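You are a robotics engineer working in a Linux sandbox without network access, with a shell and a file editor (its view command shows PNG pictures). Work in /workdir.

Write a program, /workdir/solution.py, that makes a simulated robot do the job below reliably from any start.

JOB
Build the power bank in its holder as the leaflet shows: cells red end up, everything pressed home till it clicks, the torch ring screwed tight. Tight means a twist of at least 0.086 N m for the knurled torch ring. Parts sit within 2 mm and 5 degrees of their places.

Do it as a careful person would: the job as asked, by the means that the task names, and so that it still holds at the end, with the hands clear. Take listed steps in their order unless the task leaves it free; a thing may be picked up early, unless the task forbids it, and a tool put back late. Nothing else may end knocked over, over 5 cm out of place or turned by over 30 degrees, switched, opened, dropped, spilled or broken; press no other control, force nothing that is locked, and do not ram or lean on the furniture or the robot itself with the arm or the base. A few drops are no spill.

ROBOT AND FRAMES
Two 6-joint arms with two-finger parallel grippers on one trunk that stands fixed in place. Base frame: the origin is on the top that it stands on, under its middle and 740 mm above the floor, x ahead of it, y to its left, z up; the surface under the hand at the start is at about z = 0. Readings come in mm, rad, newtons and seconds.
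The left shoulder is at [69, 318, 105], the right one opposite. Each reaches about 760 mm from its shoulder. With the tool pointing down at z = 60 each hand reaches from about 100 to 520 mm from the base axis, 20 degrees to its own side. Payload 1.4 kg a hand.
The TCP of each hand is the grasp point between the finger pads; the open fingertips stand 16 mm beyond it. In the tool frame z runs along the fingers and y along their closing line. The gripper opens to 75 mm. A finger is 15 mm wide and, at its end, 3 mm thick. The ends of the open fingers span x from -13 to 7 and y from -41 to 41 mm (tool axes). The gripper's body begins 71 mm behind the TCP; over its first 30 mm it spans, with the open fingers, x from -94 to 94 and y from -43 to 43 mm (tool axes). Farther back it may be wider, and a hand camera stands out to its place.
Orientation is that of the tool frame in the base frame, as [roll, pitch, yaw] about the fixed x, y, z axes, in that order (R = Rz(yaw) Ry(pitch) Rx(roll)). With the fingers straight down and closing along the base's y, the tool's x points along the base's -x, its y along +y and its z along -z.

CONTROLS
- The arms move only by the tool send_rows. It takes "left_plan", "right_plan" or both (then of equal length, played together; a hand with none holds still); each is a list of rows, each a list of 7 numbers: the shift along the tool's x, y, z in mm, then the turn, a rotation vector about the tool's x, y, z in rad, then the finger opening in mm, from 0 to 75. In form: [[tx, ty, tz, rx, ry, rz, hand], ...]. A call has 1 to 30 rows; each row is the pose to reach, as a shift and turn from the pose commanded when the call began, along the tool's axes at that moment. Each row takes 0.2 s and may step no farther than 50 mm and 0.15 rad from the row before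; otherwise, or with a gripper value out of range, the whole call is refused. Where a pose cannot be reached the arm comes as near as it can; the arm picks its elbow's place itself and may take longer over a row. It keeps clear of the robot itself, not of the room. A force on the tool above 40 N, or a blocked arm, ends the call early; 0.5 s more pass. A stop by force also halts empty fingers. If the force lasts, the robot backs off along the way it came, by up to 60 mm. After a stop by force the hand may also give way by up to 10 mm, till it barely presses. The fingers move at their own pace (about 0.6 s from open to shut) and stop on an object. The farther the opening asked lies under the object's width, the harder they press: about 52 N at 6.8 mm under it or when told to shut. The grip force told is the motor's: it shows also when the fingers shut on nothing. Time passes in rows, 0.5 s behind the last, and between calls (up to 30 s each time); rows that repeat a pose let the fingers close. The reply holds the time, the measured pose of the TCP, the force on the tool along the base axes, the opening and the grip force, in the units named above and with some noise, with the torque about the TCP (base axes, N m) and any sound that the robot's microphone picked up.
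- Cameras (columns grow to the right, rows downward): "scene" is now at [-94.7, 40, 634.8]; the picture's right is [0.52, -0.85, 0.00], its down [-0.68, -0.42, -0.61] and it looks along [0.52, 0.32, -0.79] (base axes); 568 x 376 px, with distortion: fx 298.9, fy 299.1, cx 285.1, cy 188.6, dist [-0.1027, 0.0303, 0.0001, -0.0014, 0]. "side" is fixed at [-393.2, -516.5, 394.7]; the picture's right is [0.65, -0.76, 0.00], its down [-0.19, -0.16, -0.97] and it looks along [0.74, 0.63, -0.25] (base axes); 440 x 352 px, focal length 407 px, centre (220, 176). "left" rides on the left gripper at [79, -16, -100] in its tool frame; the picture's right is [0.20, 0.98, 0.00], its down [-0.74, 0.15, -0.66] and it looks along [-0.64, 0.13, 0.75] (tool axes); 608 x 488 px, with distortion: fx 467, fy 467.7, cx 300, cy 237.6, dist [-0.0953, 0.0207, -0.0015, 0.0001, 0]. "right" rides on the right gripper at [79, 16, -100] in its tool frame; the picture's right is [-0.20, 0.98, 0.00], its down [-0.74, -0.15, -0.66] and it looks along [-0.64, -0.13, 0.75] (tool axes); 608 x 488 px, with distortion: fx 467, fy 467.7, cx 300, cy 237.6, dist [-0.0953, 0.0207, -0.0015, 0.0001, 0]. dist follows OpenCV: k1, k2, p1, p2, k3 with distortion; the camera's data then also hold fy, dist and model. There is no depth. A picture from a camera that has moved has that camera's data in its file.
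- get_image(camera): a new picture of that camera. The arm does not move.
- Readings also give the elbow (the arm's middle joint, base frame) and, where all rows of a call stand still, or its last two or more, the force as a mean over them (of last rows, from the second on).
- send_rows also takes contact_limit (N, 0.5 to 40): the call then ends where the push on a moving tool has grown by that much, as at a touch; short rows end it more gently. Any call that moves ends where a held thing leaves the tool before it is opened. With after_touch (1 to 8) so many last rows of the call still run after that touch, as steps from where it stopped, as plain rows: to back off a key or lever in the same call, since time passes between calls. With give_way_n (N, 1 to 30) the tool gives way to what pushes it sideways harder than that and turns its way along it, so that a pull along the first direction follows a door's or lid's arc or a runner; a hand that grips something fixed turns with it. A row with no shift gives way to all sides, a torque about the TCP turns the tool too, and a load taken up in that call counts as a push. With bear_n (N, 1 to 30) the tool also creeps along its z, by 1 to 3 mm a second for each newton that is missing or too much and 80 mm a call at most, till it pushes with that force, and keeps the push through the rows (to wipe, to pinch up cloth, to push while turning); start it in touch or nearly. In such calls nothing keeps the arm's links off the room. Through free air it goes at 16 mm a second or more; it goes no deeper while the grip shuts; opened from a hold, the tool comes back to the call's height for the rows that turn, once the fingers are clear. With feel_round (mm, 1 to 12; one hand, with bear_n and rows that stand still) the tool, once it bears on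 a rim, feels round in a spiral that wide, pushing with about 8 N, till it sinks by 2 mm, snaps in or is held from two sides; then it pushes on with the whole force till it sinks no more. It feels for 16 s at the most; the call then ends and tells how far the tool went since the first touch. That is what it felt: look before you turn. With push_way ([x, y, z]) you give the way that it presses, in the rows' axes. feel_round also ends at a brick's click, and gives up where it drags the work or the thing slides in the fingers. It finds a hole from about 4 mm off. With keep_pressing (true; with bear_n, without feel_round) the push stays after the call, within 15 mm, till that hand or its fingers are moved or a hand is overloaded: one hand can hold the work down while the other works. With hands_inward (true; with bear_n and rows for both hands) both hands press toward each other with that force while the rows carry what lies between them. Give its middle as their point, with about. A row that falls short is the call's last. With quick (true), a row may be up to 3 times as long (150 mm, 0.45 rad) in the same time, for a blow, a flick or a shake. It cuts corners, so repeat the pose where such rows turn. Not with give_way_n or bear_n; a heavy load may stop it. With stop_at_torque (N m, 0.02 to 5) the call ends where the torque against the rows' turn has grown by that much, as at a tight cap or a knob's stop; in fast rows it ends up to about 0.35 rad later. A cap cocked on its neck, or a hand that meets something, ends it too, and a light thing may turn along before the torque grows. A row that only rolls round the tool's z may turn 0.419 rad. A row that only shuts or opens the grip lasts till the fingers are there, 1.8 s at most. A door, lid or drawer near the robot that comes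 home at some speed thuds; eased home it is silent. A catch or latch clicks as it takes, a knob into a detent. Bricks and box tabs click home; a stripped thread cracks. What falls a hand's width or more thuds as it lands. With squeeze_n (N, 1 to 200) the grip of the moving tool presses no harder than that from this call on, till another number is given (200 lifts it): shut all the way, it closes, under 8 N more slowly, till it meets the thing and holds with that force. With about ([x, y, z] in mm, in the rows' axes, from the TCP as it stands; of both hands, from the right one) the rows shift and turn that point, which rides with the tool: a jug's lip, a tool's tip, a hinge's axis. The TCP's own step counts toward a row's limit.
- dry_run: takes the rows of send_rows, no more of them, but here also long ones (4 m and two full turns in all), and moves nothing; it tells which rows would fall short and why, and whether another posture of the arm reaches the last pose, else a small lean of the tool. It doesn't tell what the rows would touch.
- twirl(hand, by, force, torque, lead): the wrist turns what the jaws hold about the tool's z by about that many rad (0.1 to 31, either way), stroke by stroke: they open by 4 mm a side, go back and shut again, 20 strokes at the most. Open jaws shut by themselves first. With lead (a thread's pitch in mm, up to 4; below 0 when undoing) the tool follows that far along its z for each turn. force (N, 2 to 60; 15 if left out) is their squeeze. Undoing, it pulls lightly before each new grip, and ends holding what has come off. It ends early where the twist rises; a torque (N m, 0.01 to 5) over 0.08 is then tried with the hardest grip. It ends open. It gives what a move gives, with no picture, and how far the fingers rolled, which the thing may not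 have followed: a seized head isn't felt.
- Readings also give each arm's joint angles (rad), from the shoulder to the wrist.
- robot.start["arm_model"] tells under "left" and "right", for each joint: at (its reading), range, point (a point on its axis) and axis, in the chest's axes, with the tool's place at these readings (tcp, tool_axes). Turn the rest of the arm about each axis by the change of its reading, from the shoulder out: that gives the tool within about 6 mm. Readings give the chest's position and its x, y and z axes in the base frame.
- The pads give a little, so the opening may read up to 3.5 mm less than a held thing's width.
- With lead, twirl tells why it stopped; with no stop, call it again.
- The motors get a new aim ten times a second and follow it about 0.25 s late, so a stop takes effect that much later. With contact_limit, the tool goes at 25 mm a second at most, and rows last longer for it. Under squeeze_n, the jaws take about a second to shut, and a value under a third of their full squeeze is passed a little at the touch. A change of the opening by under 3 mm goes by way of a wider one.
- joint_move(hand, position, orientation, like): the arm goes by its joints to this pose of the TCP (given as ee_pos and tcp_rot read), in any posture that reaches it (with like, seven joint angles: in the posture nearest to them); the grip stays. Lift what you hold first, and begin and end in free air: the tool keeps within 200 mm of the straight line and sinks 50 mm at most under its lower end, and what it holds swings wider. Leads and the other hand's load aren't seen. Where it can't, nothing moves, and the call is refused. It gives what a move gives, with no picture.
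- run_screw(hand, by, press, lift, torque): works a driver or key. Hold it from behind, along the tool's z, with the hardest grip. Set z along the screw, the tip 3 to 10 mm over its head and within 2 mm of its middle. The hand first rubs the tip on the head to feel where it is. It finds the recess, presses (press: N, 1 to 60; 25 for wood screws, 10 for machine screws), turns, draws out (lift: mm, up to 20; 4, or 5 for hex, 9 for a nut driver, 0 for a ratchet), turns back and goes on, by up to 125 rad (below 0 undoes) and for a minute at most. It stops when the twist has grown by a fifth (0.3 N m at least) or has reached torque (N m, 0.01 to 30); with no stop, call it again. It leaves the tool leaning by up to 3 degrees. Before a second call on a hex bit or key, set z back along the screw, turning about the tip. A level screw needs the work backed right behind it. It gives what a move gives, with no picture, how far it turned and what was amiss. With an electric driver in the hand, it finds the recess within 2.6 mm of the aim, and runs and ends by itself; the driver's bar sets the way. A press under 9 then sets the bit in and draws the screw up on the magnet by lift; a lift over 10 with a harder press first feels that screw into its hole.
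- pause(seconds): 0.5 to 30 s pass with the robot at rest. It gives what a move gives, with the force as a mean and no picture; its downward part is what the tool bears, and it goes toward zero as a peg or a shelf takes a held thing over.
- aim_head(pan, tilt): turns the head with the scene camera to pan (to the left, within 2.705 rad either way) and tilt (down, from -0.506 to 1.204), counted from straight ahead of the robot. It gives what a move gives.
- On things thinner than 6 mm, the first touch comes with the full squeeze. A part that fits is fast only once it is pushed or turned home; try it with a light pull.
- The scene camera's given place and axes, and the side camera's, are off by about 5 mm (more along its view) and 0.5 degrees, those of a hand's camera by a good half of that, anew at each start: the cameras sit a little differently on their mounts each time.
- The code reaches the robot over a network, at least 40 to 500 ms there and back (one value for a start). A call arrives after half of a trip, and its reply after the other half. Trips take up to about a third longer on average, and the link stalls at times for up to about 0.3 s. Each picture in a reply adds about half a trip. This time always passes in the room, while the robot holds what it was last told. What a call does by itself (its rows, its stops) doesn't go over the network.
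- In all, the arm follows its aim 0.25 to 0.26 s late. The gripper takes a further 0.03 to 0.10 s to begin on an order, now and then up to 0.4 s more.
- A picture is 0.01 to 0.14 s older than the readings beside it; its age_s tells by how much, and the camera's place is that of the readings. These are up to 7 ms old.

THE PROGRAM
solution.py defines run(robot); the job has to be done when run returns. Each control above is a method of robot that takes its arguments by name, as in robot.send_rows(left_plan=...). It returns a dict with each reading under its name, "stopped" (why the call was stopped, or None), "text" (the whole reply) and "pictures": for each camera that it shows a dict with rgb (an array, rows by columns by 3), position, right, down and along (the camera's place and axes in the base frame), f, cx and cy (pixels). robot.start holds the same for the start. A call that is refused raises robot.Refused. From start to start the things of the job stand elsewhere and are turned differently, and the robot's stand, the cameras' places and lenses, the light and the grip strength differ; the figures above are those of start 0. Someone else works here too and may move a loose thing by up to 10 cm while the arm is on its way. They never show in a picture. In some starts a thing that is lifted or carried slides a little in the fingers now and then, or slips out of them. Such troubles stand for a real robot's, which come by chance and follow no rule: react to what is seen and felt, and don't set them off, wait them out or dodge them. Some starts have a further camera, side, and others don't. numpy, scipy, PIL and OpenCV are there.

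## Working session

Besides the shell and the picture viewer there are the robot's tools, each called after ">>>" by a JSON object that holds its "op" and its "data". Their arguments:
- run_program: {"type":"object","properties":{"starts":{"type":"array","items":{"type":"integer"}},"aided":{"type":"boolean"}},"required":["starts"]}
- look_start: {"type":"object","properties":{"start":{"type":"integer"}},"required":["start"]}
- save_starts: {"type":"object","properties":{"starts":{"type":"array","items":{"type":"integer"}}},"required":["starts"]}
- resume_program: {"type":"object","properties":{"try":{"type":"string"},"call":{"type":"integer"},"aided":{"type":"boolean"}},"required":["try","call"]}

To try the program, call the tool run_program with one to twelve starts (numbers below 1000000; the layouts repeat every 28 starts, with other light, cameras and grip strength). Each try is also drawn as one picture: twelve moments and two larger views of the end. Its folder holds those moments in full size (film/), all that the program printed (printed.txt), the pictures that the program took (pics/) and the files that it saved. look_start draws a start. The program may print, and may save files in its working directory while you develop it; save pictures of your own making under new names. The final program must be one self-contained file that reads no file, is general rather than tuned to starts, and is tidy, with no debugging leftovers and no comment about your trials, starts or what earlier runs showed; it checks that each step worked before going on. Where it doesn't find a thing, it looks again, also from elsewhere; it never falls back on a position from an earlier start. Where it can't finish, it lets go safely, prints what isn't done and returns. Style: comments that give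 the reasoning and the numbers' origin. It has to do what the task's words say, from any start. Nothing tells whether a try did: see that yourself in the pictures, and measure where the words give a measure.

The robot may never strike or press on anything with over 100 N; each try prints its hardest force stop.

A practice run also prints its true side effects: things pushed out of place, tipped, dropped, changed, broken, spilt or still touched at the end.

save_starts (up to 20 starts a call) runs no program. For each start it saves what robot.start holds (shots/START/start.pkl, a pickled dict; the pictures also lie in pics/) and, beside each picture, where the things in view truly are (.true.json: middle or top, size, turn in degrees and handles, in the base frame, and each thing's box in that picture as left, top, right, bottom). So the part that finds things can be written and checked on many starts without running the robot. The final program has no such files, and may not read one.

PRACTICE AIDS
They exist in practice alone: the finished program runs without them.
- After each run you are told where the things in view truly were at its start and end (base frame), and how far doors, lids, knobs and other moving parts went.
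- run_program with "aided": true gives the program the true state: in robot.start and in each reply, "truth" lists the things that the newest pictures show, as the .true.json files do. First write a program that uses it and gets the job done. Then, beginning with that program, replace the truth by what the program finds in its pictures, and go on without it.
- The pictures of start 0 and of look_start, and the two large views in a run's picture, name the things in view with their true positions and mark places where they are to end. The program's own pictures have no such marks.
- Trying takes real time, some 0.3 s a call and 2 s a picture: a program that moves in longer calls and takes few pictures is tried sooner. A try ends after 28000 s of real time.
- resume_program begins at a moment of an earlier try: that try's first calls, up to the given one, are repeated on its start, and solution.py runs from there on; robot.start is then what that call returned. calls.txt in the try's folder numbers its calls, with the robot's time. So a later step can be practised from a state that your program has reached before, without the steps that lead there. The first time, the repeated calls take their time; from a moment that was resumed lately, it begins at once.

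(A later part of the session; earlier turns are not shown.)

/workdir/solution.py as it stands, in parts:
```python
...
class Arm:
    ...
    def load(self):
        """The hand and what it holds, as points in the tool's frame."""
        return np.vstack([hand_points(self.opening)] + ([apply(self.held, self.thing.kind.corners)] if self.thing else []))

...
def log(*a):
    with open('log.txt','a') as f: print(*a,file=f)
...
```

```bash
cd /workdir; for s in 125 69 41; do echo "--- $s"; sed -n '/=== clear/,$p' runs/050_start$s/log.txt | cut -c1-210 | head -60; done
```

```text
--- 125
=== clear t 138.6 call 89
 inspect True [139.5  314.88  -1.13  -0.4    0.46   0.  ] moved [2.86 0.42 0.46] things 22
 make way reflector
   # 93 dry_run {'left hand would fall short': "row 14, 16 (row 14: the arm would meet the robot's body; short by 6.0 mm and 0.0 rad; another posture of the arm reaches the last pose)"}
   # 94 dry_run {'left hand would fall short': "row 12, 13, 14, 15, 16, 17 (row 12: the arm would meet the robot's body; short by 16.0 mm and 0.0 rad; no clear posture reaches the last pose from here)"}
   # 95 dry_run {'left hand would fall short': "row 13, 14, 15, 16, 17, 18, 19 (row 13: the arm would meet the robot's body; short by 6.0 mm and 0.0 rad; no clear posture reaches the last pose from here)"}
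   # 96 dry_run {'left hand would fall short': "row 11, 21, 22, 23, 24, 25, 26, 27 (row 11: the arm would meet the robot's body; short by 5.0 mm and 0.0 rad; no clear posture reaches the last pose from here)"}
   # 97 dry_run {'left hand would fall short': "row 11, 12, 13, 14, 15, 16, 17 (row 11: the arm would meet the robot's body; short by 4.0 mm and 0.0 rad; no clear posture reaches the last pose from here; it doe
   # 98 dry_run {'left hand would fall short': "row 10, 11, 12, 13, 14, 15, 16 (row 10: the arm would meet the robot's body; short by 23.0 mm and 0.0 rad; no clear posture reaches the last pose from here; it do
   # 99 dry_run {'left hand would fall short': "row 10, 11, 12, 13, 15, 16, 17, 18, 19 (row 10: the arm would meet the robot's body; short by 10.0 mm and 0.105 rad; no clear posture reaches the last pose from h
   # 100 dry_run {'left hand would fall short': "row 11, 18, 19, 21, 24, 25, 26, 27 (row 11: the arm would meet the robot's body; short by 5.0 mm and 0.0 rad; no clear posture reaches the last pose from here)"}
   # 101 dry_run {'left hand would fall short': "row 12, 13, 14, 15, 16, 17, 18, 19 (row 12: the arm would meet the robot's body; short by 20.0 mm and 0.0 rad; no clear posture reaches the last pose from here)"
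   # 102 dry_run {'left hand would fall short': "row 20, 21, 22, 23, 24, 25, 26, 27 (row 20: the arm would meet the robot's body; short by 20.0 mm and 0.0 rad; no clear posture reaches the last pose from here)"
   # 103 dry_run {'left hand would fall short': "row 14, 15, 16, 17, 18, 19, 20 (row 14: the arm would meet the robot's body; short by 5.0 mm and 0.0 rad; no clear posture reaches the last pose from here)"}
   # 104 dry_run {'left hand would fall short': "row 10, 11, 12, 13, 14, 15, 16, 17 (row 10: the arm would meet the robot's body; short by 18.0 mm and 0.0 rad; no clear posture reaches the last pose from here)"
 inspect True [140.13 315.95  -1.04  -0.08   0.01   0.  ] moved [0.63 1.07 0.08] things 22
   # 109 dry_run {'left hand would fall short': "row 14 (row 14: the arm would meet the robot's body; short by 6.0 mm and 0.0 rad; another posture of the arm reaches the last pose)"}
   # 110 dry_run {'left hand would fall short': "row 12, 13, 14, 15, 16, 17 (row 12: the arm would meet the robot's body; short by 16.0 mm and 0.0 rad; no clear posture reaches the last pose from here)"}
   # 111 dry_run {'left hand would fall short': "row 2, 3, 4, 5, 6, 7, 8, 9, 10, 11, 12, 13, 14, 15, 16 (row 2: the arm would meet the robot's body; short by 9.0 mm and 0.07 rad; no clear posture reaches the la
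   # 112 dry_run {'left hand would fall short': "row 3, 4, 5, 6, 7, 8, 9, 10, 11, 12, 13, 14, 15, 16, 17, 18, 19, 20, 21, 22, 23, 24 (row 3: the arm would meet the robot's body; short by 8.0 mm and 0.07 rad; no
   # 113 dry_run {'left hand would fall short': "row 11, 12, 13, 14, 15, 16, 17 (row 11: the arm would meet the robot's body; short by 4.0 mm and 0.0 rad; no clear posture reaches the last pose from here; it do
   # 114 dry_run {'left hand would fall short': "row 8, 9, 10, 11, 12, 13, 14, 15 (row 8: the arm would meet the robot's body; short by 23.0 mm and 0.0 rad; no clear posture reaches the last pose from here)"}
   # 115 dry_run {'left hand would fall short': "row 3, 4, 18, 19, 20, 21, 22, 23, 24, 25 (row 3: the arm would meet the robot's body; short by 11.0 mm and 0.087 rad; no clear posture reaches the last pose from
   # 116 dry_run {'left hand would fall short': "row 7, 8, 10, 13, 14, 15, 16 (row 7: the arm would meet the robot's body; short by 14.0 mm and 0.14 rad; no clear posture reaches the last pose from here)"}
   # 117 dry_run {'left hand would fall short': "row 8, 15, 16, 18, 21, 22, 23, 24 (row 8: the arm would meet the robot's body; short by 4.0 mm and 0.017 rad; no clear posture reaches the last pose from here)"}
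   # 118 dry_run {'left hand would fall short': "row 13, 14, 15, 16, 17, 18, 19 (row 13: the arm would meet the robot's body; short by 21.0 mm and 0.0 rad; no clear posture reaches the last pose from here; it d
   # 119 dry_run {'left hand would fall short': "row 10, 11, 12, 13, 14, 15, 16 (row 10: the arm would meet the robot's body; short by 6.0 mm and 0.0 rad; no clear posture reaches the last pose from here)"}
   # 120 dry_run {'left hand would fall short': "row 10, 11, 12, 13, 14, 15, 16, 17 (row 10: the arm would meet the robot's body; short by 18.0 mm and 0.0 rad; no clear posture reaches the last pose from here)"
   # 121 dry_run {'left hand would fall short': "row 13 (row 13: the arm would meet the robot's body; short by 4.0 mm and 0.0 rad; another posture of the arm reaches the last pose)"}
   # 122 dry_run {'left hand would fall short': "row 8, 21 (row 8: the arm would meet the robot's body; short by 6.0 mm and 0.017 rad; another posture of the arm reaches the last pose)"}
   # 123 dry_run {'left hand would fall short': "row 11, 12, 13, 14, 15, 16, 17 (row 11: the arm would meet the robot's body; short by 8.0 mm and 0.0 rad; no clear posture reaches the last pose from here; it do
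   # 124 dry_run {'left hand would fall short': "row 9, 10, 11, 12, 13, 14, 15 (row 9: the arm would meet the robot's body; short by 17.0 mm and 0.0 rad; no clear posture reaches the last pose from here)"}
   # 125 dry_run {'left hand would fall short': "row 2, 3, 4, 5, 6, 7, 8, 9, 10, 11, 12, 13, 14, 15 (row 2: the arm would meet the robot's body; short by 10.0 mm and 0.07 rad; another posture of the arm reaches
   # 126 dry_run {'left hand would fall short': "row 8, 16, 17, 18, 19, 20, 21, 22, 23, 24, 25 (row 8: the arm would meet the robot's body; short by 3.0 mm and 0.017 rad; another posture of the arm reaches the 
   # 127 dry_run {'left hand would fall short': "row 9, 10, 11, 12, 13, 14, 15 (row 9: the arm would meet the robot's body; short by 16.0 mm and 0.0 rad; no clear posture reaches the last pose from here)"}
   # 128 dry_run {'left hand would fall short': "row 7, 18, 19, 20, 21, 22, 23, 24 (row 7: the arm would meet the robot's body; short by 8.0 mm and 0.0 rad; no clear posture reaches the last pose from here)"}
   # 129 dry_run {'left hand would fall short': "row 8, 9, 10, 11, 12, 13, 14, 15 (row 8: the arm would meet the robot's body; short by 11.0 mm and 0.0 rad; no clear posture reaches the last pose from here)"}
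   # 130 dry_run {'left hand would fall short': "row 10, 11, 12, 13, 14, 15, 16 (row 10: the arm would meet the robot's body; short by 7.0 mm and 0.0 rad; no clear posture reaches the last pose from here; it do
   # 131 dry_run {'left hand would fall short': "row 8, 20, 21, 22, 23, 24, 25, 26 (row 8: the arm would meet the robot's body; short by 8.0 mm and 0.017 rad; no clear posture reaches the last pose from here; i
   # 132 dry_run {'left hand would fall short': "row 12, 13, 14, 15, 16, 17, 18, 19 (row 12: the arm would meet the robot's body; short by 11.0 mm and 0.0 rad; no clear posture reaches the last pose from here; 
   # 133 dry_run {'left hand would fall short': "row 9, 10, 11, 12, 13, 14, 15, 16, 17 (row 9: the arm would meet the robot's body; short by 7.0 mm and 0.087 rad; no clear posture reaches the last pose from her
   # 134 dry_run {'left hand would fall short': "row 3, 4, 5, 18, 19, 20, 21, 22, 23, 24, 25 (row 3: the arm would meet the robot's body; short by 5.0 mm and 0.122 rad; no clear posture reaches the last pose fr
   # 135 dry_run {'left hand would fall short': "row 8, 9, 10, 11, 12, 13, 14, 15 (row 8: the arm would meet the robot's body; short by 22.0 mm and 0.0 rad; no clear posture reaches the last pose from here)"}
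   # 136 dry_run {'left hand would fall short': "row 7, 17, 18, 19, 20, 21, 22, 23, 24 (row 7: the arm would meet the robot's body; short by 12.0 mm and 0.0 rad; no clear posture reaches the last pose from here
   # 137 dry_run {'left hand would fall short': "row 7, 8, 9, 10, 11, 12, 13, 14, 15 (row 7: the arm would meet the robot's body; short by 5.0 mm and 0.0 rad; no clear posture reaches the last pose from here)"}
   # 138 dry_run {'left hand would fall short': "row 3, 4, 6, 15, 16, 17, 18, 19, 20, 21, 22 (row 3: the arm would meet the robot's body; short by 18.0 mm and 0.052 rad; no clear posture reaches the last pose f
   # 139 dry_run {'left hand would fall short': "row 7, 8, 9, 10, 11, 12, 13, 14, 15, 16 (row 7: the arm would meet the robot's body; short by 23.0 mm and 0.314 rad; no clear posture reaches the last pose from 
   # 140 dry_run {'left hand would fall short': "row 8, 17, 18, 19, 20, 21, 22, 23, 24, 25, 26 (row 8: the arm would meet the robot's body; short by 7.0 mm and 0.017 rad; no clear posture reaches the last pose 
   # 141 dry_run {'left hand would fall short': "row 14, 15, 16, 17, 18, 19, 20, 21 (row 14: the arm would meet the robot's body; short by 19.0 mm and 0.0 rad; no clear posture reaches the last pose from here; 
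   # 142 dry_run {'left hand would fall short': "row 13, 14, 15, 16, 17, 18, 19 (row 13: the arm would meet the robot's body; short by 23.0 mm and 0.0 rad; no clear posture reaches the last pose from here; it d
   # 143 dry_run {'left hand would fall short': "row 6, 7, 8, 9, 10, 11, 12, 13, 14 (row 6: the arm would meet the robot's body; short by 8.0 mm and 0.0 rad; no clear posture reaches the last pose from here)"}
   # 144 dry_run {'left hand would fall short': "row 10, 11, 12, 13, 14, 15, 16, 17 (row 10: the arm would meet the robot's body; short by 24.0 mm and 0.0 rad; no clear posture reaches the last pose from here)"
   # 145 dry_run {'left hand would fall short': "row 7, 19, 20, 21, 22, 23, 24, 25, 26 (row 7: the arm would meet the robot's body; short by 9.0 mm and 0.0 rad; no clear posture reaches the last pose from here)
   # 146 dry_run {'left hand would fall short': "row 3, 19, 20, 21, 22, 23, 24, 25, 26 (row 3: the arm would meet the robot's body; short by 2.0 mm and 0.052 rad; no clear posture reaches the last pose from her
   # 147 dry_run {'left hand would fall short': "row 15, 16, 17, 18, 19, 20, 21, 22, 23 (row 15: the arm would meet the robot's body; short by 5.0 mm and 0.0 rad; no clear posture reaches the last pose from her
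   # 148 dry_run {'left hand would fall short': "row 12, 13, 14, 15, 16, 17, 18, 19 (row 12: the arm would meet the robot's body; short by 13.0 mm and 0.0 rad; no clear posture reaches the last pose from here; 
   # 149 dry_run {'left hand would fall short': "row 8, 20, 21, 22, 23, 24, 25, 26, 27 (row 8: the arm would meet the robot's body; short by 6.0 mm and 0.0 rad; no clear posture reaches the last pose from here;
   # 150 dry_run {'left hand would fall short': "row 21, 22, 23, 24, 25, 26, 27, 28 (row 21: the arm would meet the robot's body; short by 10.0 mm and 0.0 rad; no clear posture reaches the last pose from here; 
   # 151 dry_run {'left hand would fall short': "row 14 (row 14: the arm would meet the robot's body; short by 6.0 mm and 0.0 rad; another posture of the arm reaches the last pose)"}
   # 152 dry_run {'left hand would fall short': "row 12, 13, 14, 15, 16, 17 (row 12: the arm would meet the robot's body; short by 16.0 mm and 0.0 rad; no clear posture reaches the last pose from here)"}
--- 69
=== clear t 128.8 call 84
 inspect True [136.99 314.56  -1.06  -0.44   0.19   0.01] moved [ 1.6  -0.56  3.01] things 22
 make way reflector
   # 88 dry_run {'left hand would fall short': "row 14, 16 (row 14: the arm would meet the robot's body; short by 6.0 mm and 0.0 rad; another posture of the arm reaches the last pose)"}
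   # 89 dry_run {'left hand would fall short': "row 12, 13, 14, 15, 16, 17 (row 12: the arm would meet the robot's body; short by 21.0 mm and 0.0 rad; no clear posture reaches the last pose from here)"}
   # 90 dry_run {'left hand would fall short': "row 13, 14, 15, 16, 17, 18, 19 (row 13: the arm would meet the robot's body; short by 6.0 mm and 0.0 rad; no clear posture reaches the last pose from here)"}
   # 91 dry_run {'left hand would fall short': "row 21, 22, 23, 24, 25, 26, 27 (row 21: the arm would meet the robot's body; short by 6.0 mm and 0.0 rad; no clear posture reaches the last pose from here)"}
   # 92 dry_run {'left hand would fall short': "row 11, 12, 13, 14, 15, 16, 17 (row 11: the arm would meet the robot's body; short by 7.0 mm and 0.0 rad; no clear posture reaches the last pose from here)"}
   # 93 dry_run {'left hand would fall short': "row 10, 11, 12, 13, 14, 15, 16 (row 10: the arm would meet the robot's body; short by 23.0 mm and 0.0 rad; no clear posture reaches the last pose from here; it do
   # 94 dry_run {'left hand would fall short': "row 13, 14, 15, 16, 17, 18, 19 (row 13: the arm would meet the robot's body; short by 4.0 mm and 0.0 rad; no clear posture reaches the last pose from here)"}
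   # 95 dry_run {'left hand would fall short': "row 18 (row 18: the arm would meet the robot's body; short by 3.0 mm and 0.0 rad; another posture of the arm reaches the last pose)"}
   # 96 dry_run {'left hand would fall short': "row 12 (row 12: the arm would meet the robot's body; short by 6.0 mm and 0.017 rad; another posture of the arm reaches the last pose)"}
   # 97 dry_run {'left hand would fall short': "row 13, 14, 15, 16, 17, 18, 19 (row 13: the arm would meet the robot's body; short by 15.0 mm and 0.0 rad; no clear posture reaches the last pose from here)"}
   # 98 dry_run {'left hand would fall short': "row 11, 12, 13, 14, 15, 16, 17 (row 11: the arm would meet the robot's body; short by 9.0 mm and 0.0 rad; no clear posture reaches the last pose from here; it doe
   # 99 dry_run {'left hand would fall short': "row 12, 13, 14, 15, 16, 17, 18, 19 (row 12: the arm would meet the robot's body; short by 21.0 mm and 0.0 rad; no clear posture reaches the last pose from here)"}
   # 100 dry_run {'left hand would fall short': "row 20, 21, 22, 23, 24, 25, 26, 27 (row 20: the arm would meet the robot's body; short by 21.0 mm and 0.0 rad; no clear posture reaches the last pose from here)"
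   # 101 dry_run {'left hand would fall short': "row 13, 15, 16, 17, 18, 19 (row 13: the arm would meet the robot's body; short by 4.0 mm and 0.0 rad; no clear posture reaches the last pose from here)"}
   # 102 dry_run {'left hand would fall short': "row 11, 21, 23, 24, 25, 26, 27 (row 11: the arm would meet the robot's body; short by 5.0 mm and 0.0 rad; no clear posture reaches the last pose from here)"}
< truncated lines 82-106 >
...dy; short by 20.0 mm and 0.0 rad; no clear posture reaches the last pose from here; 
   # 128 dry_run {'left hand would fall short': "row 19, 20, 21, 22, 23, 24, 25, 26 (row 19: the arm would meet the robot's body; short by 14.0 mm and 0.0 rad; no clear posture reaches the last pose from here; 
   # 129 dry_run {'left hand would fall short': "row 21, 22, 23, 24, 25, 26, 27, 28 (row 21: the arm would meet the robot's body; short by 15.0 mm and 0.0 rad; no clear posture reaches the last pose from here; 
 inspect True [137.43 314.39  -1.47  -0.46   0.32   0.  ] moved [ 0.44 -0.17 -0.41] things 22
   # 133 dry_run {'left hand would fall short': "row 14, 16 (row 14: the arm would meet the robot's body; short by 6.0 mm and 0.0 rad; another posture of the arm reaches the last pose)"}
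   # 134 dry_run {'left hand would fall short': "row 12, 13, 14, 15, 16, 17 (row 12: the arm would meet the robot's body; short by 20.0 mm and 0.0 rad; no clear posture reaches the last pose from here)"}
   # 135 dry_run {'left hand would fall short': "row 13, 14, 15, 16, 17, 18, 19 (row 13: the arm would meet the robot's body; short by 4.0 mm and 0.0 rad; no clear posture reaches the last pose from here)"}
   # 136 dry_run {'left hand would fall short': "row 21, 22, 23, 24, 25, 26, 27 (row 21: the arm would meet the robot's body; short by 4.0 mm and 0.0 rad; no clear posture reaches the last pose from here)"}
   # 137 dry_run {'left hand would fall short': "row 11, 12, 13, 14, 15, 16, 17 (row 11: the arm would meet the robot's body; short by 5.0 mm and 0.0 rad; no clear posture reaches the last pose from here; it do
   # 138 dry_run {'left hand would fall short': "row 10, 11, 12, 13, 14, 15, 16 (row 10: the arm would meet the robot's body; short by 23.0 mm and 0.0 rad; no clear posture reaches the last pose from here; it d
   # 139 dry_run {'left hand would fall short': "row 14, 15, 16, 17, 18, 19, 20 (row 14: the arm would meet the robot's body; short by 4.0 mm and 0.0 rad; no clear posture reaches the last pose from here)"}
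 grip 14.1 left [ -1.96 -20.5    5.48   0.    30.     0.  ] 75.0 q [ 45.32   0.87  52.29 -28.   -12.46  22.76]
 close 0.7 56 [ 1.37  0.75  1.49  0.14  0.27 -0.  ]
   # 144 send_rows {'left hand out of reach, approached as far as the arm can': "row 4 (row 4: the arm would meet the robot's body; short by 6.0 mm and 0.0 rad)"}
TROUBLE the arm was stopped: left hand out of reach, approached as far as the arm can [('persist', 2381), ('clear_base', 2068), ('make_way', 1960), ('shift_aside', 1908), ('take', 1896), ('pick', 1774), ('look_
   # 145 dry_run {'left hand would fall short': "row 4, 5, 6, 7 (row 4: the arm would meet the robot's body; short by 8.0 mm and 0.0 rad; no clear posture reaches the last pose from here; it does with the tool 
 inspect True [136.68 314.33  -1.55  -0.56   0.39   0.01] moved [-0.75 -0.06 -0.08] things 22
   # 152 dry_run {'left hand would fall short': "row 12, 13, 14, 15, 16, 17 (row 12: the arm would meet the robot's body; short by 5.0 mm and 0.0 rad; another posture of the arm reaches the last pose)"}
--- 41
=== clear t 130.9 call 79
 inspect True [137.55 316.19  -1.13  -0.24   0.26  -0.  ] moved [ 2.    2.44 -0.27] things 21
 make way reflector
   # 83 dry_run {'left hand would fall short': "row 15 (row 15: the arm would meet the robot's body; short by 6.0 mm and 0.0 rad; another posture of the arm reaches the last pose)"}
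   # 84 dry_run {'left hand would fall short': "row 13, 14, 15, 16, 17, 18 (row 13: the arm would meet the robot's body; short by 8.0 mm and 0.0 rad; no clear posture reaches the last pose from here)"}
   # 85 dry_run {'left hand would fall short': "row 8, 9, 10, 11, 13, 14, 15, 16, 17, 18, 19 (row 8: the arm would meet the robot's body; short by 3.0 mm and 0.017 rad; no clear posture reaches the last pose fr
   # 86 dry_run {'left hand would fall short': "row 11, 18, 19, 21, 22, 23, 24, 25, 26, 27 (row 11: the arm would meet the robot's body; short by 5.0 mm and 0.0 rad; no clear posture reaches the last pose from 
   # 87 dry_run {'left hand would fall short': "row 12, 13, 14, 15, 16, 17 (row 12: the arm would meet the robot's body; short by 22.0 mm and 0.0 rad; no clear posture reaches the last pose from here)"}
   # 88 dry_run {'left hand would fall short': "row 10, 11, 12, 13, 14, 15, 16, 17, 18, 19 (row 10: the arm would meet the robot's body; short by 17.0 mm and 0.175 rad; no clear posture reaches the last pose fr
   # 89 dry_run {'left hand would fall short': "row 11, 18, 19, 20, 21, 22, 23, 24, 25, 26, 27 (row 11: the arm would meet the robot's body; short by 9.0 mm and 0.0 rad; no clear posture reaches the last pose f
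   # 90 dry_run {'left hand would fall short': "row 10, 11, 12, 13, 14, 15, 16 (row 10: the arm would meet the robot's body; short by 22.0 mm and 0.0 rad; no clear posture reaches the last pose from here; it do
   # 91 dry_run {'left hand would fall short': "row 14, 15, 16, 17, 18, 19, 20 (row 14: the arm would meet the robot's body; short by 5.0 mm and 0.0 rad; no clear posture reaches the last pose from here)"}
   # 92 dry_run {'left hand would fall short': "row 11, 12, 13, 14, 15, 16, 17, 18 (row 11: the arm would meet the robot's body; short by 8.0 mm and 0.0 rad; no clear posture reaches the last pose from here)"}
   # 93 dry_run {'left hand would fall short': "row 19 (row 19: the arm would meet the robot's body; short by 5.0 mm and 0.0 rad; another posture of the arm reaches the last pose)"}
   # 94 dry_run {'left hand would fall short': "row 12, 25 (row 12: the arm would meet the robot's body; short by 9.0 mm and 0.017 rad; another posture of the arm reaches the last pose)"}
   # 95 dry_run {'left hand would fall short': "row 12, 13, 14, 15, 16, 17, 18, 19 (row 12: the arm would meet the robot's body; short by 22.0 mm and 0.0 rad; no clear posture reaches the last pose from here)"}
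   # 96 dry_run {'left hand would fall short': "row 20, 21, 22, 23, 24, 25, 26, 27 (row 20: the arm would meet the robot's body; short by 21.0 mm and 0.0 rad; no clear posture reaches the last pose from here)"}
   # 97 dry_run {'left hand would fall short': "row 11, 12, 13, 14, 15, 16, 17 (row 11: the arm would meet the robot's body; short by 9.0 mm and 0.0 rad; no clear posture reaches the last pose from here; it doe
   # 98 dry_run {'left hand would fall short': "row 13, 14, 15, 16, 17, 18, 19 (row 13: the arm would meet the robot's body; short by 22.0 mm and 0.0 rad; no clear posture reaches the last pose from here)"}
   # 99 dry_run {'left hand would fall short': "row 8, 9, 10, 11, 12, 13, 14, 15, 16, 17, 18, 19, 20, 21 (row 8: the arm would meet the robot's body; short by 8.0 mm and 0.07 rad; another posture of the arm rea
   # 100 dry_run {'left hand would fall short': "row 12, 17, 18, 19, 20, 21, 22, 23, 24, 25, 26, 27, 28 (row 12: the arm would meet the robot's body; short by 6.0 mm and 0.017 rad; another posture of the arm re
   # 101 dry_run {'left hand would fall short': "row 16, 17, 18, 19, 20, 21, 22 (row 16: the arm would meet the robot's body; short by 18.0 mm and 0.0 rad; no clear posture reaches the last pose from here)"}
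   # 102 dry_run {'left hand would fall short': "row 22, 23, 24, 25, 26, 27, 28 (row 22: the arm would meet the robot's body; short by 16.0 mm and 0.0 rad; no clear posture reaches the last pose from here)"}
   # 103 dry_run {'left hand would fall short': "row 12, 13, 14, 15, 16, 17, 18, 19 (row 12: the arm would meet the robot's body; short by 15.0 mm and 0.0 rad; no clear posture reaches the last pose from here)"
   # 104 dry_run {'left hand would fall short': "row 16, 17, 18, 19, 20, 21, 22, 23, 24 (row 16: the arm would meet the robot's body; short by 12.0 mm and 0.0 rad; no clear posture reaches the last pose from he
   # 105 dry_run {'left hand would fall short': "row 12, 20, 21, 22, 23, 24, 25, 26, 27, 28 (row 12: the arm would meet the robot's body; short by 10.0 mm and 0.0 rad; no clear posture reaches the last pose fro
   # 106 dry_run {'left hand would fall short': "row 8, 9, 10, 11, 12, 13, 14, 15 (row 8: the arm would meet the robot's body; short by 11.0 mm and 0.0 rad; no clear posture reaches the last pose from here; it 
   # 107 dry_run {'left hand would fall short': "row 10, 11, 12, 13, 14, 15, 16, 17 (row 10: the arm would meet the robot's body; short by 18.0 mm and 0.0 rad; no clear posture reaches the last pose from here; 
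   # 108 dry_run {'left hand would fall short': "row 14, 15, 16, 17, 18, 19, 20, 21, 22 (row 14: the arm would meet the robot's body; short by 5.0 mm and 0.0 rad; no clear posture reaches the last pose from her
   # 109 dry_run {'left hand would fall short': "row 9, 10, 11, 12, 13, 14, 20, 21, 22, 23, 24, 25, 26, 27, 28 (row 9: the arm would meet the robot's body; short by 9.0 mm and 0.087 rad; no clear posture reache
   # 110 dry_run {'left hand would fall short': "row 13, 14, 15, 16, 17, 18, 19, 20, 21 (row 13: the arm would meet the robot's body; short by 10.0 mm and 0.0 rad; no clear posture reaches the last pose from he
   # 111 dry_run {'left hand would fall short': "row 9, 10, 11, 12, 13, 14, 15, 20, 21, 22, 23, 24, 25, 26, 27, 28 (row 9: the arm would meet the robot's body; short by 7.0 mm and 0.07 rad; no clear posture rea
   # 112 dry_run {'left hand would fall short': "row 8, 9, 10, 11, 12, 13, 14, 15 (row 8: the arm would meet the robot's body; short by 20.0 mm and 0.0 rad; no clear posture reaches the last pose from here; it 
   # 113 dry_run {'left hand would fall short': "row 18, 19, 20, 21, 22, 23, 24 (row 18: the arm would meet the robot's body; short by 6.0 mm and 0.0 rad; no clear posture reaches the last pose from here; it do
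   # 114 dry_run {'left hand would fall short': "row 22, 23, 24, 25, 26, 27, 28 (row 22: the arm would meet the robot's body; short by 6.0 mm and 0.0 rad; no clear posture reaches the last pose from here; it do
   # 115 dry_run {'left hand would fall short': "row 9, 10, 11, 12, 13, 14, 15, 16 (row 9: the arm would meet the robot's body; short by 15.0 mm and 0.0 rad; no clear posture reaches the last pose from here; it
   # 116 dry_run {'left hand would fall short': "row 10, 11, 12, 13, 14, 15, 16, 17 (row 10: the arm would meet the robot's body; short by 22.0 mm and 0.0 rad; no clear posture reaches the last pose from here; 
   # 117 dry_run {'left hand would fall short': "row 16, 17, 18, 19, 20, 21, 22, 23, 24 (row 16: the arm would meet the robot's body; short by 9.0 mm and 0.0 rad; no clear posture reaches the last pose from her
   # 118 dry_run {'left hand would fall short': "row 11, 20, 21, 22, 23, 24, 25, 26, 27, 28 (row 11: the arm would meet the robot's body; short by 13.0 mm and 0.0 rad; no clear posture reaches the last pose fro
   # 119 dry_run {'left hand would fall short': "row 8, 9, 10, 11, 12, 13, 14, 15, 16 (row 8: the arm would meet the robot's body; short by 10.0 mm and 0.0 rad; no clear posture reaches the last pose from here)
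   # 120 dry_run {'left hand would fall short': "row 12, 13, 14, 15, 16, 17, 18, 19 (row 12: the arm would meet the robot's body; short by 19.0 mm and 0.0 rad; no clear posture reaches the last pose from here; 
   # 121 dry_run {'left hand would fall short': "row 9, 10, 11, 12, 13, 14, 15, 16 (row 9: the arm would meet the robot's body; short by 21.0 mm and 0.0 rad; no clear posture reaches the last pose from here; it
   # 122 dry_run {'left hand would fall short': "row 10, 11, 12, 13, 14, 15, 16, 17 (row 10: the arm would meet the robot's body; short by 6.0 mm and 0.0 rad; no clear posture reaches the last pose from here; i
   # 123 dry_run {'left hand would fall short': "row 13, 14, 15, 16, 17, 18, 19, 20 (row 13: the arm would meet the robot's body; short by 13.0 mm and 0.0 rad; no clear posture reaches the last pose from here; 
 inspect True [138.23 316.73  -1.21  -0.38   0.36  -0.  ] moved [ 0.68  0.54 -0.08] things 21
   # 127 dry_run {'left hand would fall short': "row 14 (row 14: the arm would meet the robot's body; short by 5.0 mm and 0.0 rad; another posture of the arm reaches the last pose)"}
   # 128 dry_run {'left hand would fall short': "row 12, 13, 14, 15, 16, 17 (row 12: the arm would meet the robot's body; short by 7.0 mm and 0.0 rad; no clear posture reaches the last pose from here)"}
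   # 129 dry_run {'left hand would fall short': "row 13, 14, 15, 16, 17, 18, 19 (row 13: the arm would meet the robot's body; short by 6.0 mm and 0.0 rad; no clear posture reaches the last pose from here)"}
   # 130 dry_run {'left hand would fall short': "row 11, 18, 21, 22, 23, 24, 25, 26, 27 (row 11: the arm would meet the robot's body; short by 6.0 mm and 0.0 rad; no clear posture reaches the last pose from her
   # 131 dry_run {'left hand would fall short': "row 12, 13, 14, 15, 16, 17 (row 12: the arm would meet the robot's body; short by 21.0 mm and 0.0 rad; no clear posture reaches the last pose from here; it does 
   # 132 dry_run {'left hand would fall short': "row 10, 11, 12, 13, 14, 15, 16, 17, 18, 19 (row 10: the arm would meet the robot's body; short by 16.0 mm and 0.157 rad; no clear posture reaches the last pose f
   # 133 dry_run {'left hand would fall short': "row 11, 18, 19, 21, 24, 25, 26, 27 (row 11: the arm would meet the robot's body; short by 8.0 mm and 0.0 rad; no clear posture reaches the last pose from here)"}
   # 134 dry_run {'left hand would fall short': "row 10, 11, 12, 13, 14, 15, 16 (row 10: the arm would meet the robot's body; short by 22.0 mm and 0.0 rad; no clear posture reaches the last pose from here; it d
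   # 135 dry_run {'left hand would fall short': "row 14, 15, 16, 17, 18, 19, 20 (row 14: the arm would meet the robot's body; short by 5.0 mm and 0.0 rad; no clear posture reaches the last pose from here)"}
   # 136 dry_run {'left hand would fall short': "row 10, 11, 12, 13, 14, 15, 16, 17 (row 10: the arm would meet the robot's body; short by 19.0 mm and 0.0 rad; no clear posture reaches the last pose from here)"
   # 137 dry_run {'left hand would fall short': "row 12, 13, 14, 15, 16, 17, 18, 19 (row 12: the arm would meet the robot's body; short by 22.0 mm and 0.0 rad; no clear posture reaches the last pose from here)"
   # 138 dry_run {'left hand would fall short': "row 20, 21, 22, 23, 24, 25, 26, 27 (row 20: the arm would meet the robot's body; short by 21.0 mm and 0.0 rad; no clear posture reaches the last pose from here)"
   # 139 dry_run {'left hand would fall short': "row 19 (row 19: the arm would meet the robot's body; short by 4.0 mm and 0.0 rad; another posture of the arm reaches the last pose)"}
   # 140 dry_run {'left hand would fall short': "row 12 (row 12: the arm would meet the robot's body; short by 8.0 mm and 0.017 rad; another posture of the arm reaches the last pose)"}
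   # 141 dry_run {'left hand would fall short': "row 11, 12, 13, 14, 15, 16, 17 (row 11: the arm would meet the robot's body; short by 8.0 mm and 0.0 rad; no clear posture reaches the last pose from here; it do
```

View /workdir/runs/050_start125/film.png

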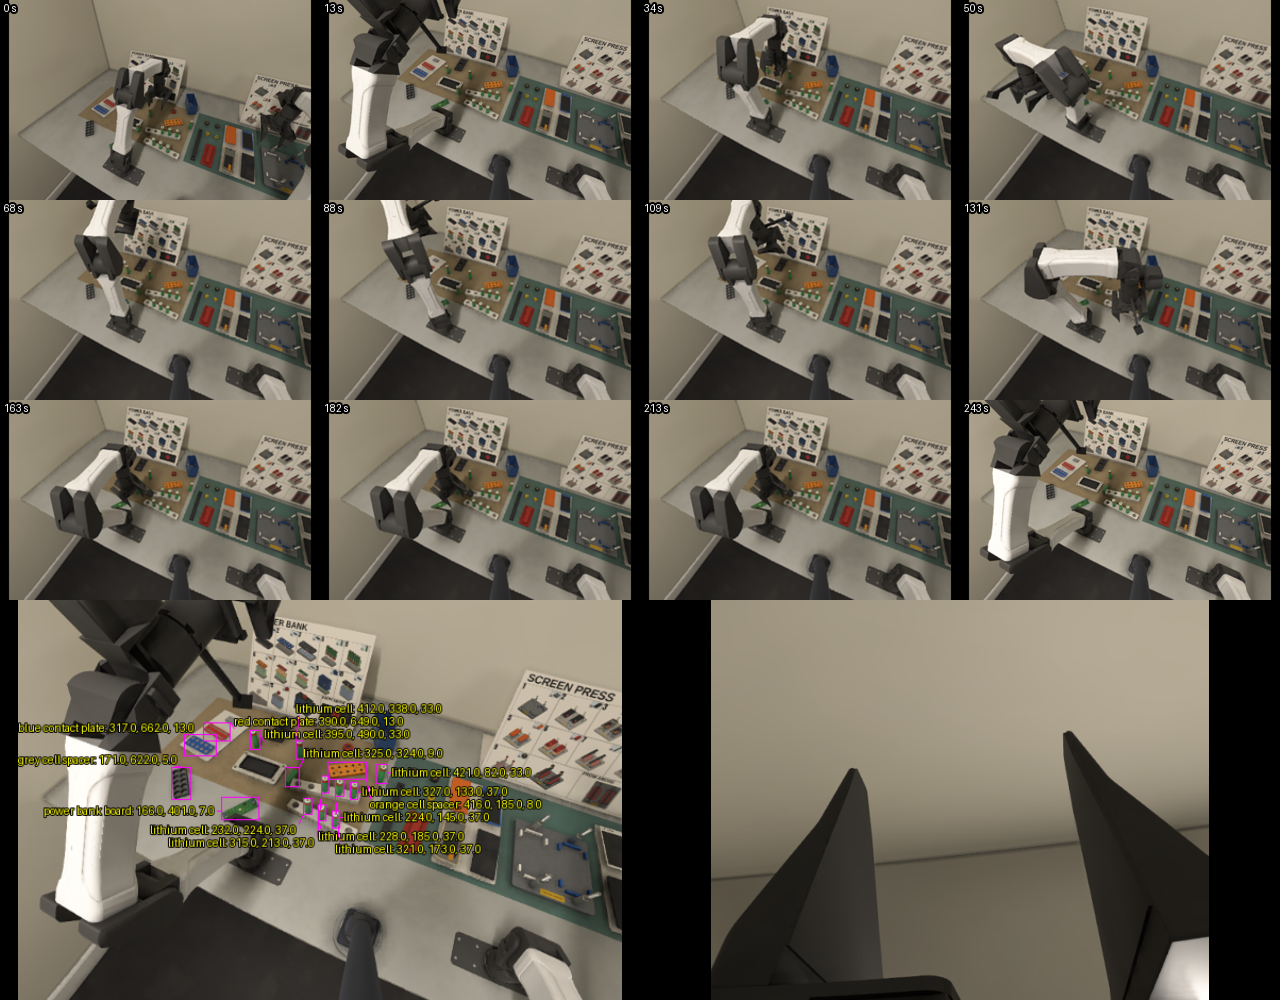

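```bash
cd /workdir && for s in 125 69 41; do echo "--- $s"; sed -n '/=== clear/,$p' runs/050_start$s/log.txt | grep -v dry_run | cut -c1-170 | head -50; done; cat > t60.py <<'EOF'
import pickle,sys,numpy as np,types
import solution
m=types.ModuleType('sol');m.__dict__.update(solution.__dict__);sys.modules['sol']=m
for s in (125,69):
    LOG,V=pickle.load(open(f'runs/050_start{s}/log.pkl','rb'))
    print('--',s)
    for n,name,k,r in LOG:
        if n<80 or name=='dry_run': continue
        if name=='get_image':
            print(n,'img',[(t['centre'],t['tilt']) for t in r.get('truth',[]) if 'lithium' in t['name'] and np.hypot(t['centre'][0]-280,t['centre'][1]-345)<70])
        elif n<260 or s==125: print(n,name,r['clock'],r['left_ee_pos'],np.round(r['left_tcp_rot'],2))
EOF
python t60.py | head -70
```

```text
--- 125
=== clear t 138.6 call 89
 inspect True [139.5  314.88  -1.13  -0.4    0.46   0.  ] moved [2.86 0.42 0.46] things 22
 make way reflector
 inspect True [140.13 315.95  -1.04  -0.08   0.01   0.  ] moved [0.63 1.07 0.08] things 22
 rake reflector [166.85 286.14  11.28  -6.26  13.05  50.99] 75.0 [-10.42  59.09]
  down [15.91  1.83  5.34]
refl now [array([129.71, 375.03,  -1.04,  -0.08,   0.01,   0.  ])]
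end 333 calls 367 s, cpu 84
--- 69
=== clear t 128.8 call 84
 inspect True [136.99 314.56  -1.06  -0.44   0.19   0.01] moved [ 1.6  -0.56  3.01] things 22
 make way reflector
 inspect True [137.43 314.39  -1.47  -0.46   0.32   0.  ] moved [ 0.44 -0.17 -0.41] things 22
 grip 14.1 left [ -1.96 -20.5    5.48   0.    30.     0.  ] 75.0 q [ 45.32   0.87  52.29 -28.   -12.46  22.76]
 close 0.7 56 [ 1.37  0.75  1.49  0.14  0.27 -0.  ]
   # 144 send_rows {'left hand out of reach, approached as far as the arm can': "row 4 (row 4: the arm would meet the robot's body; short by 6.0 mm and 0.0 rad)"}
TROUBLE the arm was stopped: left hand out of reach, approached as far as the arm can [('persist', 2381), ('clear_base', 2068), ('make_way', 1960), ('shift_aside', 1908),
 inspect True [136.68 314.33  -1.55  -0.56   0.39   0.01] moved [-0.75 -0.06 -0.08] things 22
 rake reflector [163.11 284.29  10.77  -6.18  13.08  50.32] 75.0 [-10.42  59.09]
  down [-0.33 -0.15  3.12]
  down [-0.06  0.07  5.27]
 inspect True [123.81 364.82  -1.04  -0.05   0.09   0.  ] moved [-2.45 -8.6   0.51] things 22
 make way reflector
 inspect True [124.55 364.9   -0.72   0.07   0.07   0.  ] moved [0.74 0.08 0.32] things 21
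 inspect True [160.38 401.23   1.44   1.86  -0.59 148.07] moved [-1.52  1.69  2.04] things 21
 grip 3.1 left [0.  0.  1.5 0.  0.  0. ] 52.0 q [ 30.76 -22.98  56.57 -35.81   1.21 -62.11]
 close 0.87 95 [ 1.77 -0.46 -1.5  -1.07 -1.26  0.14]
 lined 0 [ 0.47 -0.34 -0.07]
 at [ 0.59  0.05  0.49  0.14  0.27 -0.08]
 held 0.83 71 [ 0.45 -0.09 -0.54 -0.25  0.01  0.02] 34.7
 held 0.83 73 [-0.06 -0.2   0.47 -0.91 -0.56 -0.19] 34.7
  down [-0.57 -1.22 -0.12]
  down [-0.23 -1.43  3.08]
  down [-0.16 -1.41  5.58]
 put down [-1.45 -0.21  0.13 -0.12  0.09 -0.18] [211.58 490.41   0.     0.     0.    90.  ] []
 inspect True [124.3  364.77  -0.83   0.18   0.19   0.01] moved [-0.52 -0.14  0.93] things 21
 make way reflector
 inspect True [125.05 365.02  -1.73   0.23  -0.87  -0.  ] moved [ 0.75  0.25 -0.9 ] things 21
 grip 14.8 left [-1.05 20.5   6.97  0.   40.    0.  ] 75.0 q [ 33.1   16.25  41.85 -23.33  11.44 -13.4 ]
 close 0.96 77 [ 0.12  0.25  0.83  0.1   0.04 -0.01]
  down [-3.62 -0.6  22.18]
 table 13.651958038051596 12.760971118162878
 lined 0 [ 0.66 -0.29 -0.18]
 lined 0 [ 0.13 -0.32 -0.27]
 at [ 0.07  0.31  0.33  0.2   0.16 -0.19]
TROUBLE the fingers missed the reflector [('persist', 2381), ('clear_base', 2068), ('make_way', 1960), ('shift_aside', 1908), ('take', 1896), ('pick', 1795)]
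 inspect True [123.35 364.6   -0.75   0.13   0.1   -0.  ] moved [ -2.54  -1.38 -13.51] things 21
 rake reflector [152.25 336.85  11.57  -6.79  12.88  55.27] 75.0 [45.96 38.57]
  down [-0.51  0.03  2.14]
  down [-0.31  0.15  4.92]
refl now [array([169.32, 403.17,  -0.75,   0.13,   0.1 ,  -0.  ])]
end 512 calls 577 s, cpu 138
--- 41
=== clear t 130.9 call 79
 inspect True [137.55 316.19  -1.13  -0.24   0.26  -0.  ] moved [ 2.    2.44 -0.27] things 21
 make way reflector
 inspect True [138.23 316.73  -1.21  -0.38   0.36  -0.  ] moved [ 0.68  0.54 -0.08] things 21
 inspect True [277.27 344.75   0.84  -0.3    0.8   -0.02] moved [-3.68 -3.17 -2.  ] things 21
 grip 0.0 left [ 0.   0.  58.5  0.   0.   0. ] 34.0 q [ 12.36  -1.76  27.   -27.24  -0.26   0.26]
 close 1.0 56 [-0.62  0.04 -0.85 -0.02  0.26 -0.  ]
 lined 0 [-0.17  0.56  0.05]
 at [ 0.16 -0.61  0.97 -0.07 -0.02  0.05]
 held 0.97 67 [ 1.92  1.43 -0.44  1.39 -1.19 -0.  ] 16.6
 held 1.0 69 [ 0.08 -0.22  0.03 -0.22 -0.09  0.01] 16.6
  down [0.03 0.63 0.26]
  down [ 0.11 -0.04  2.73]
  down [0.35 0.28 5.59]
 put down [ 0.53  0.34 -0.14  0.07 -0.05 -0.02] [235.99 431.75   0.     0.     0.     0.  ] []
 inspect True [137.77 315.95  -1.25  -0.46   0.36   0.  ] moved [-0.46 -0.78 -0.04] things 21
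 make way reflector
 inspect True [138.54 317.03  -0.7   -0.26   0.24   0.  ] moved [0.77 1.07 0.55] things 21
 grip 12.5 left [ -1.96 -20.5    5.48   0.    30.     0.  ] 75.0 q [ 26.8    4.07  49.25 -26.79  -8.    14.35]
   # 331 send_rows {'left hand out of reach, approached as far as the arm can': "row 3 (row 3: the arm would meet the robot's body; short by 9.0 mm and 0.035 rad)"}
TROUBLE the arm was stopped: left hand out of reach, approached as far as the arm can [('persist', 2381), ('clear_base', 2068), ('make_way', 1960), ('shift_aside', 1908),
 inspect True [137.68 316.86  -1.11  -0.37   0.41  -0.  ] moved [-0.85 -0.17 -0.41] things 21
 make way reflector
 inspect True [137.83 316.8   -1.2   -0.34   0.32  -0.  ] moved [ 0.15 -0.06 -0.09] things 21
 grip 13.8 left [ -1.96 -20.5    5.48   0.    30.     0.  ] 75.0 q [ 17.02   4.77  48.8  -26.41  -5.51   9.68]
 close 0.81 65 [ 0.03  0.69  2.1  -0.79  0.57  0.01]
  down [-0.74 -0.69  7.77]
 table -1.1983005652273988 -0.30542638154490476
 lined 0 [-0.44  0.26 -0.05]
 at [-0.63 -0.51 -0.31 -0.02  0.13 -0.07]
 held 0.73 40 [ 0.03  0.12  0.    0.    0.01 -0.  ] 18.0
 held 0.95 52 [ 0.01  0.04  0.    0.   -0.   -0.  ] 18.0
  down [ 0.56 -1.49  0.59]
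  down [ 1.64 -1.86  3.56]
 put down [-2.41 -0.38  0.56 -0.01  0.23 -0.05] [215.99 491.75   0.     0.     0.   120.  ] []
refl now [array([217.53, 489.85,   0.56,  -0.25,   0.13, 119.95])]
end 410 calls 509 s, cpu 113
-- 125
80 img [([278.0, 345.0, 33.0], 0)]
82 send_rows 131.2 [118.1, 86.6, 163.6] [-3.06 -0.   -2.66]
83 img [([278.0, 345.0, 33.0], 0)]
85 send_rows 135.1 [151.0, 80.3, 189.3] [-3.07 -0.37 -2.34]
86 img [([278.0, 345.0, 33.0], 0)]
88 send_rows 138.6 [66.1, 58.8, 193.3] [-3.05 -0.37 -2.7 ]
89 img [([278.0, 345.0, 33.0], 0)]
91 send_rows 143.2 [150.8, 219.8, 113.5] [-3.11  0.04 -2.93]
92 img [([278.0, 345.0, 33.0], 0)]
107 send_rows 158.3 [175.5, 286.1, 116.4] [-3.09  0.02 -1.88]
108 img [([278.0, 345.0, 33.0], 0)]
326 send_rows 226.3 [169.7, 298.4, 42.6] [-3.12 -0.2  -2.23]
327 send_rows 228.3 [184.7, 298.4, 30.5] [-3.06 -0.16 -2.25]
328 send_rows 230.9 [186.4, 298.7, 31.0] [-3.04 -0.16 -2.26]
329 send_rows 234.6 [176.2, 363.9, 22.8] [-3.06 -0.13 -2.26]
331 send_rows 237.5 [176.4, 361.5, 115.2] [-3.06 -0.14 -2.26]
333 send_rows 242.8 [248.1, 301.1, 509.3] [0.  1.3 0. ]
-- 69
80 send_rows 121.5 [102.8, 534.3, 190.9] [-3.05 -0.37  0.22]
81 img [([278.0, 345.0, 33.0], 0)]
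83 send_rows 128.8 [95.6, 60.9, 191.9] [-3.08 -0.38 -2.56]
84 img [([278.0, 345.0, 33.0], 0)]
86 send_rows 133.1 [153.1, 222.9, 116.1] [-3.1   0.04 -2.93]
87 img [([278.0, 345.0, 33.0], 0)]
131 send_rows 149.5 [153.7, 221.3, 114.4] [-3.11  0.03 -2.94]
132 img [([278.0, 345.0, 33.0], 0)]
142 send_rows 159.9 [155.3, 321.5, 29.0] [-3.13 -0.49 -1.91]
143 img [([278.0, 345.0, 33.0], 0)]
144 send_rows 161.6 [153.8, 322.3, 19.9] [-3.13 -0.49 -1.91]
147 send_rows 164.8 [179.6, 324.6, 108.9] [-3.06 -0.37 -1.95]
148 joint_move 165.5 [179.0, 324.1, 110.8] [-3.06 -0.37 -1.94]
150 send_rows 170.2 [153.3, 220.8, 115.3] [-3.1   0.03 -2.95]
151 img [([278.0, 345.0, 33.0], 0)]
158 send_rows 184.7 [167.5, 295.5, 39.5] [-3.12 -0.2  -2.25]
159 send_rows 186.4 [167.2, 294.8, 26.9] [-3.12 -0.21 -2.25]
160 send_rows 188.0 [167.3, 294.7, 26.2] [-3.12 -0.21 -2.25]
161 send_rows 190.6 [166.9, 294.8, 26.6] [-3.12 -0.21 -2.24]
162 send_rows 194.2 [154.8, 351.2, 25.7] [-3.12 -0.23 -2.23]
164 send_rows 198.0 [195.5, 318.1, 115.7] [-3.11  0.04 -2.3 ]
165 img [([226.0, 351.0, 9.0], 90)]
221 send_rows 216.8 [190.8, 305.3, 115.8] [-3.11  0.04 -2.34]
222 img [([226.0, 351.0, 9.0], 90)]
370 img [([226.0, 351.0, 9.0], 90)]
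374 img [([226.0, 351.0, 9.0], 90)]
380 img [([226.0, 351.0, 9.0], 90)]
385 img [([226.0, 351.0, 9.0], 90)]
393 img [([226.0, 351.0, 9.0], 90)]
443 img [([226.0, 351.0, 9.0], 90)]
491 img [([226.0, 351.0, 9.0], 90)]
501 img [([224.0, 350.0, 9.0], 90)]
```

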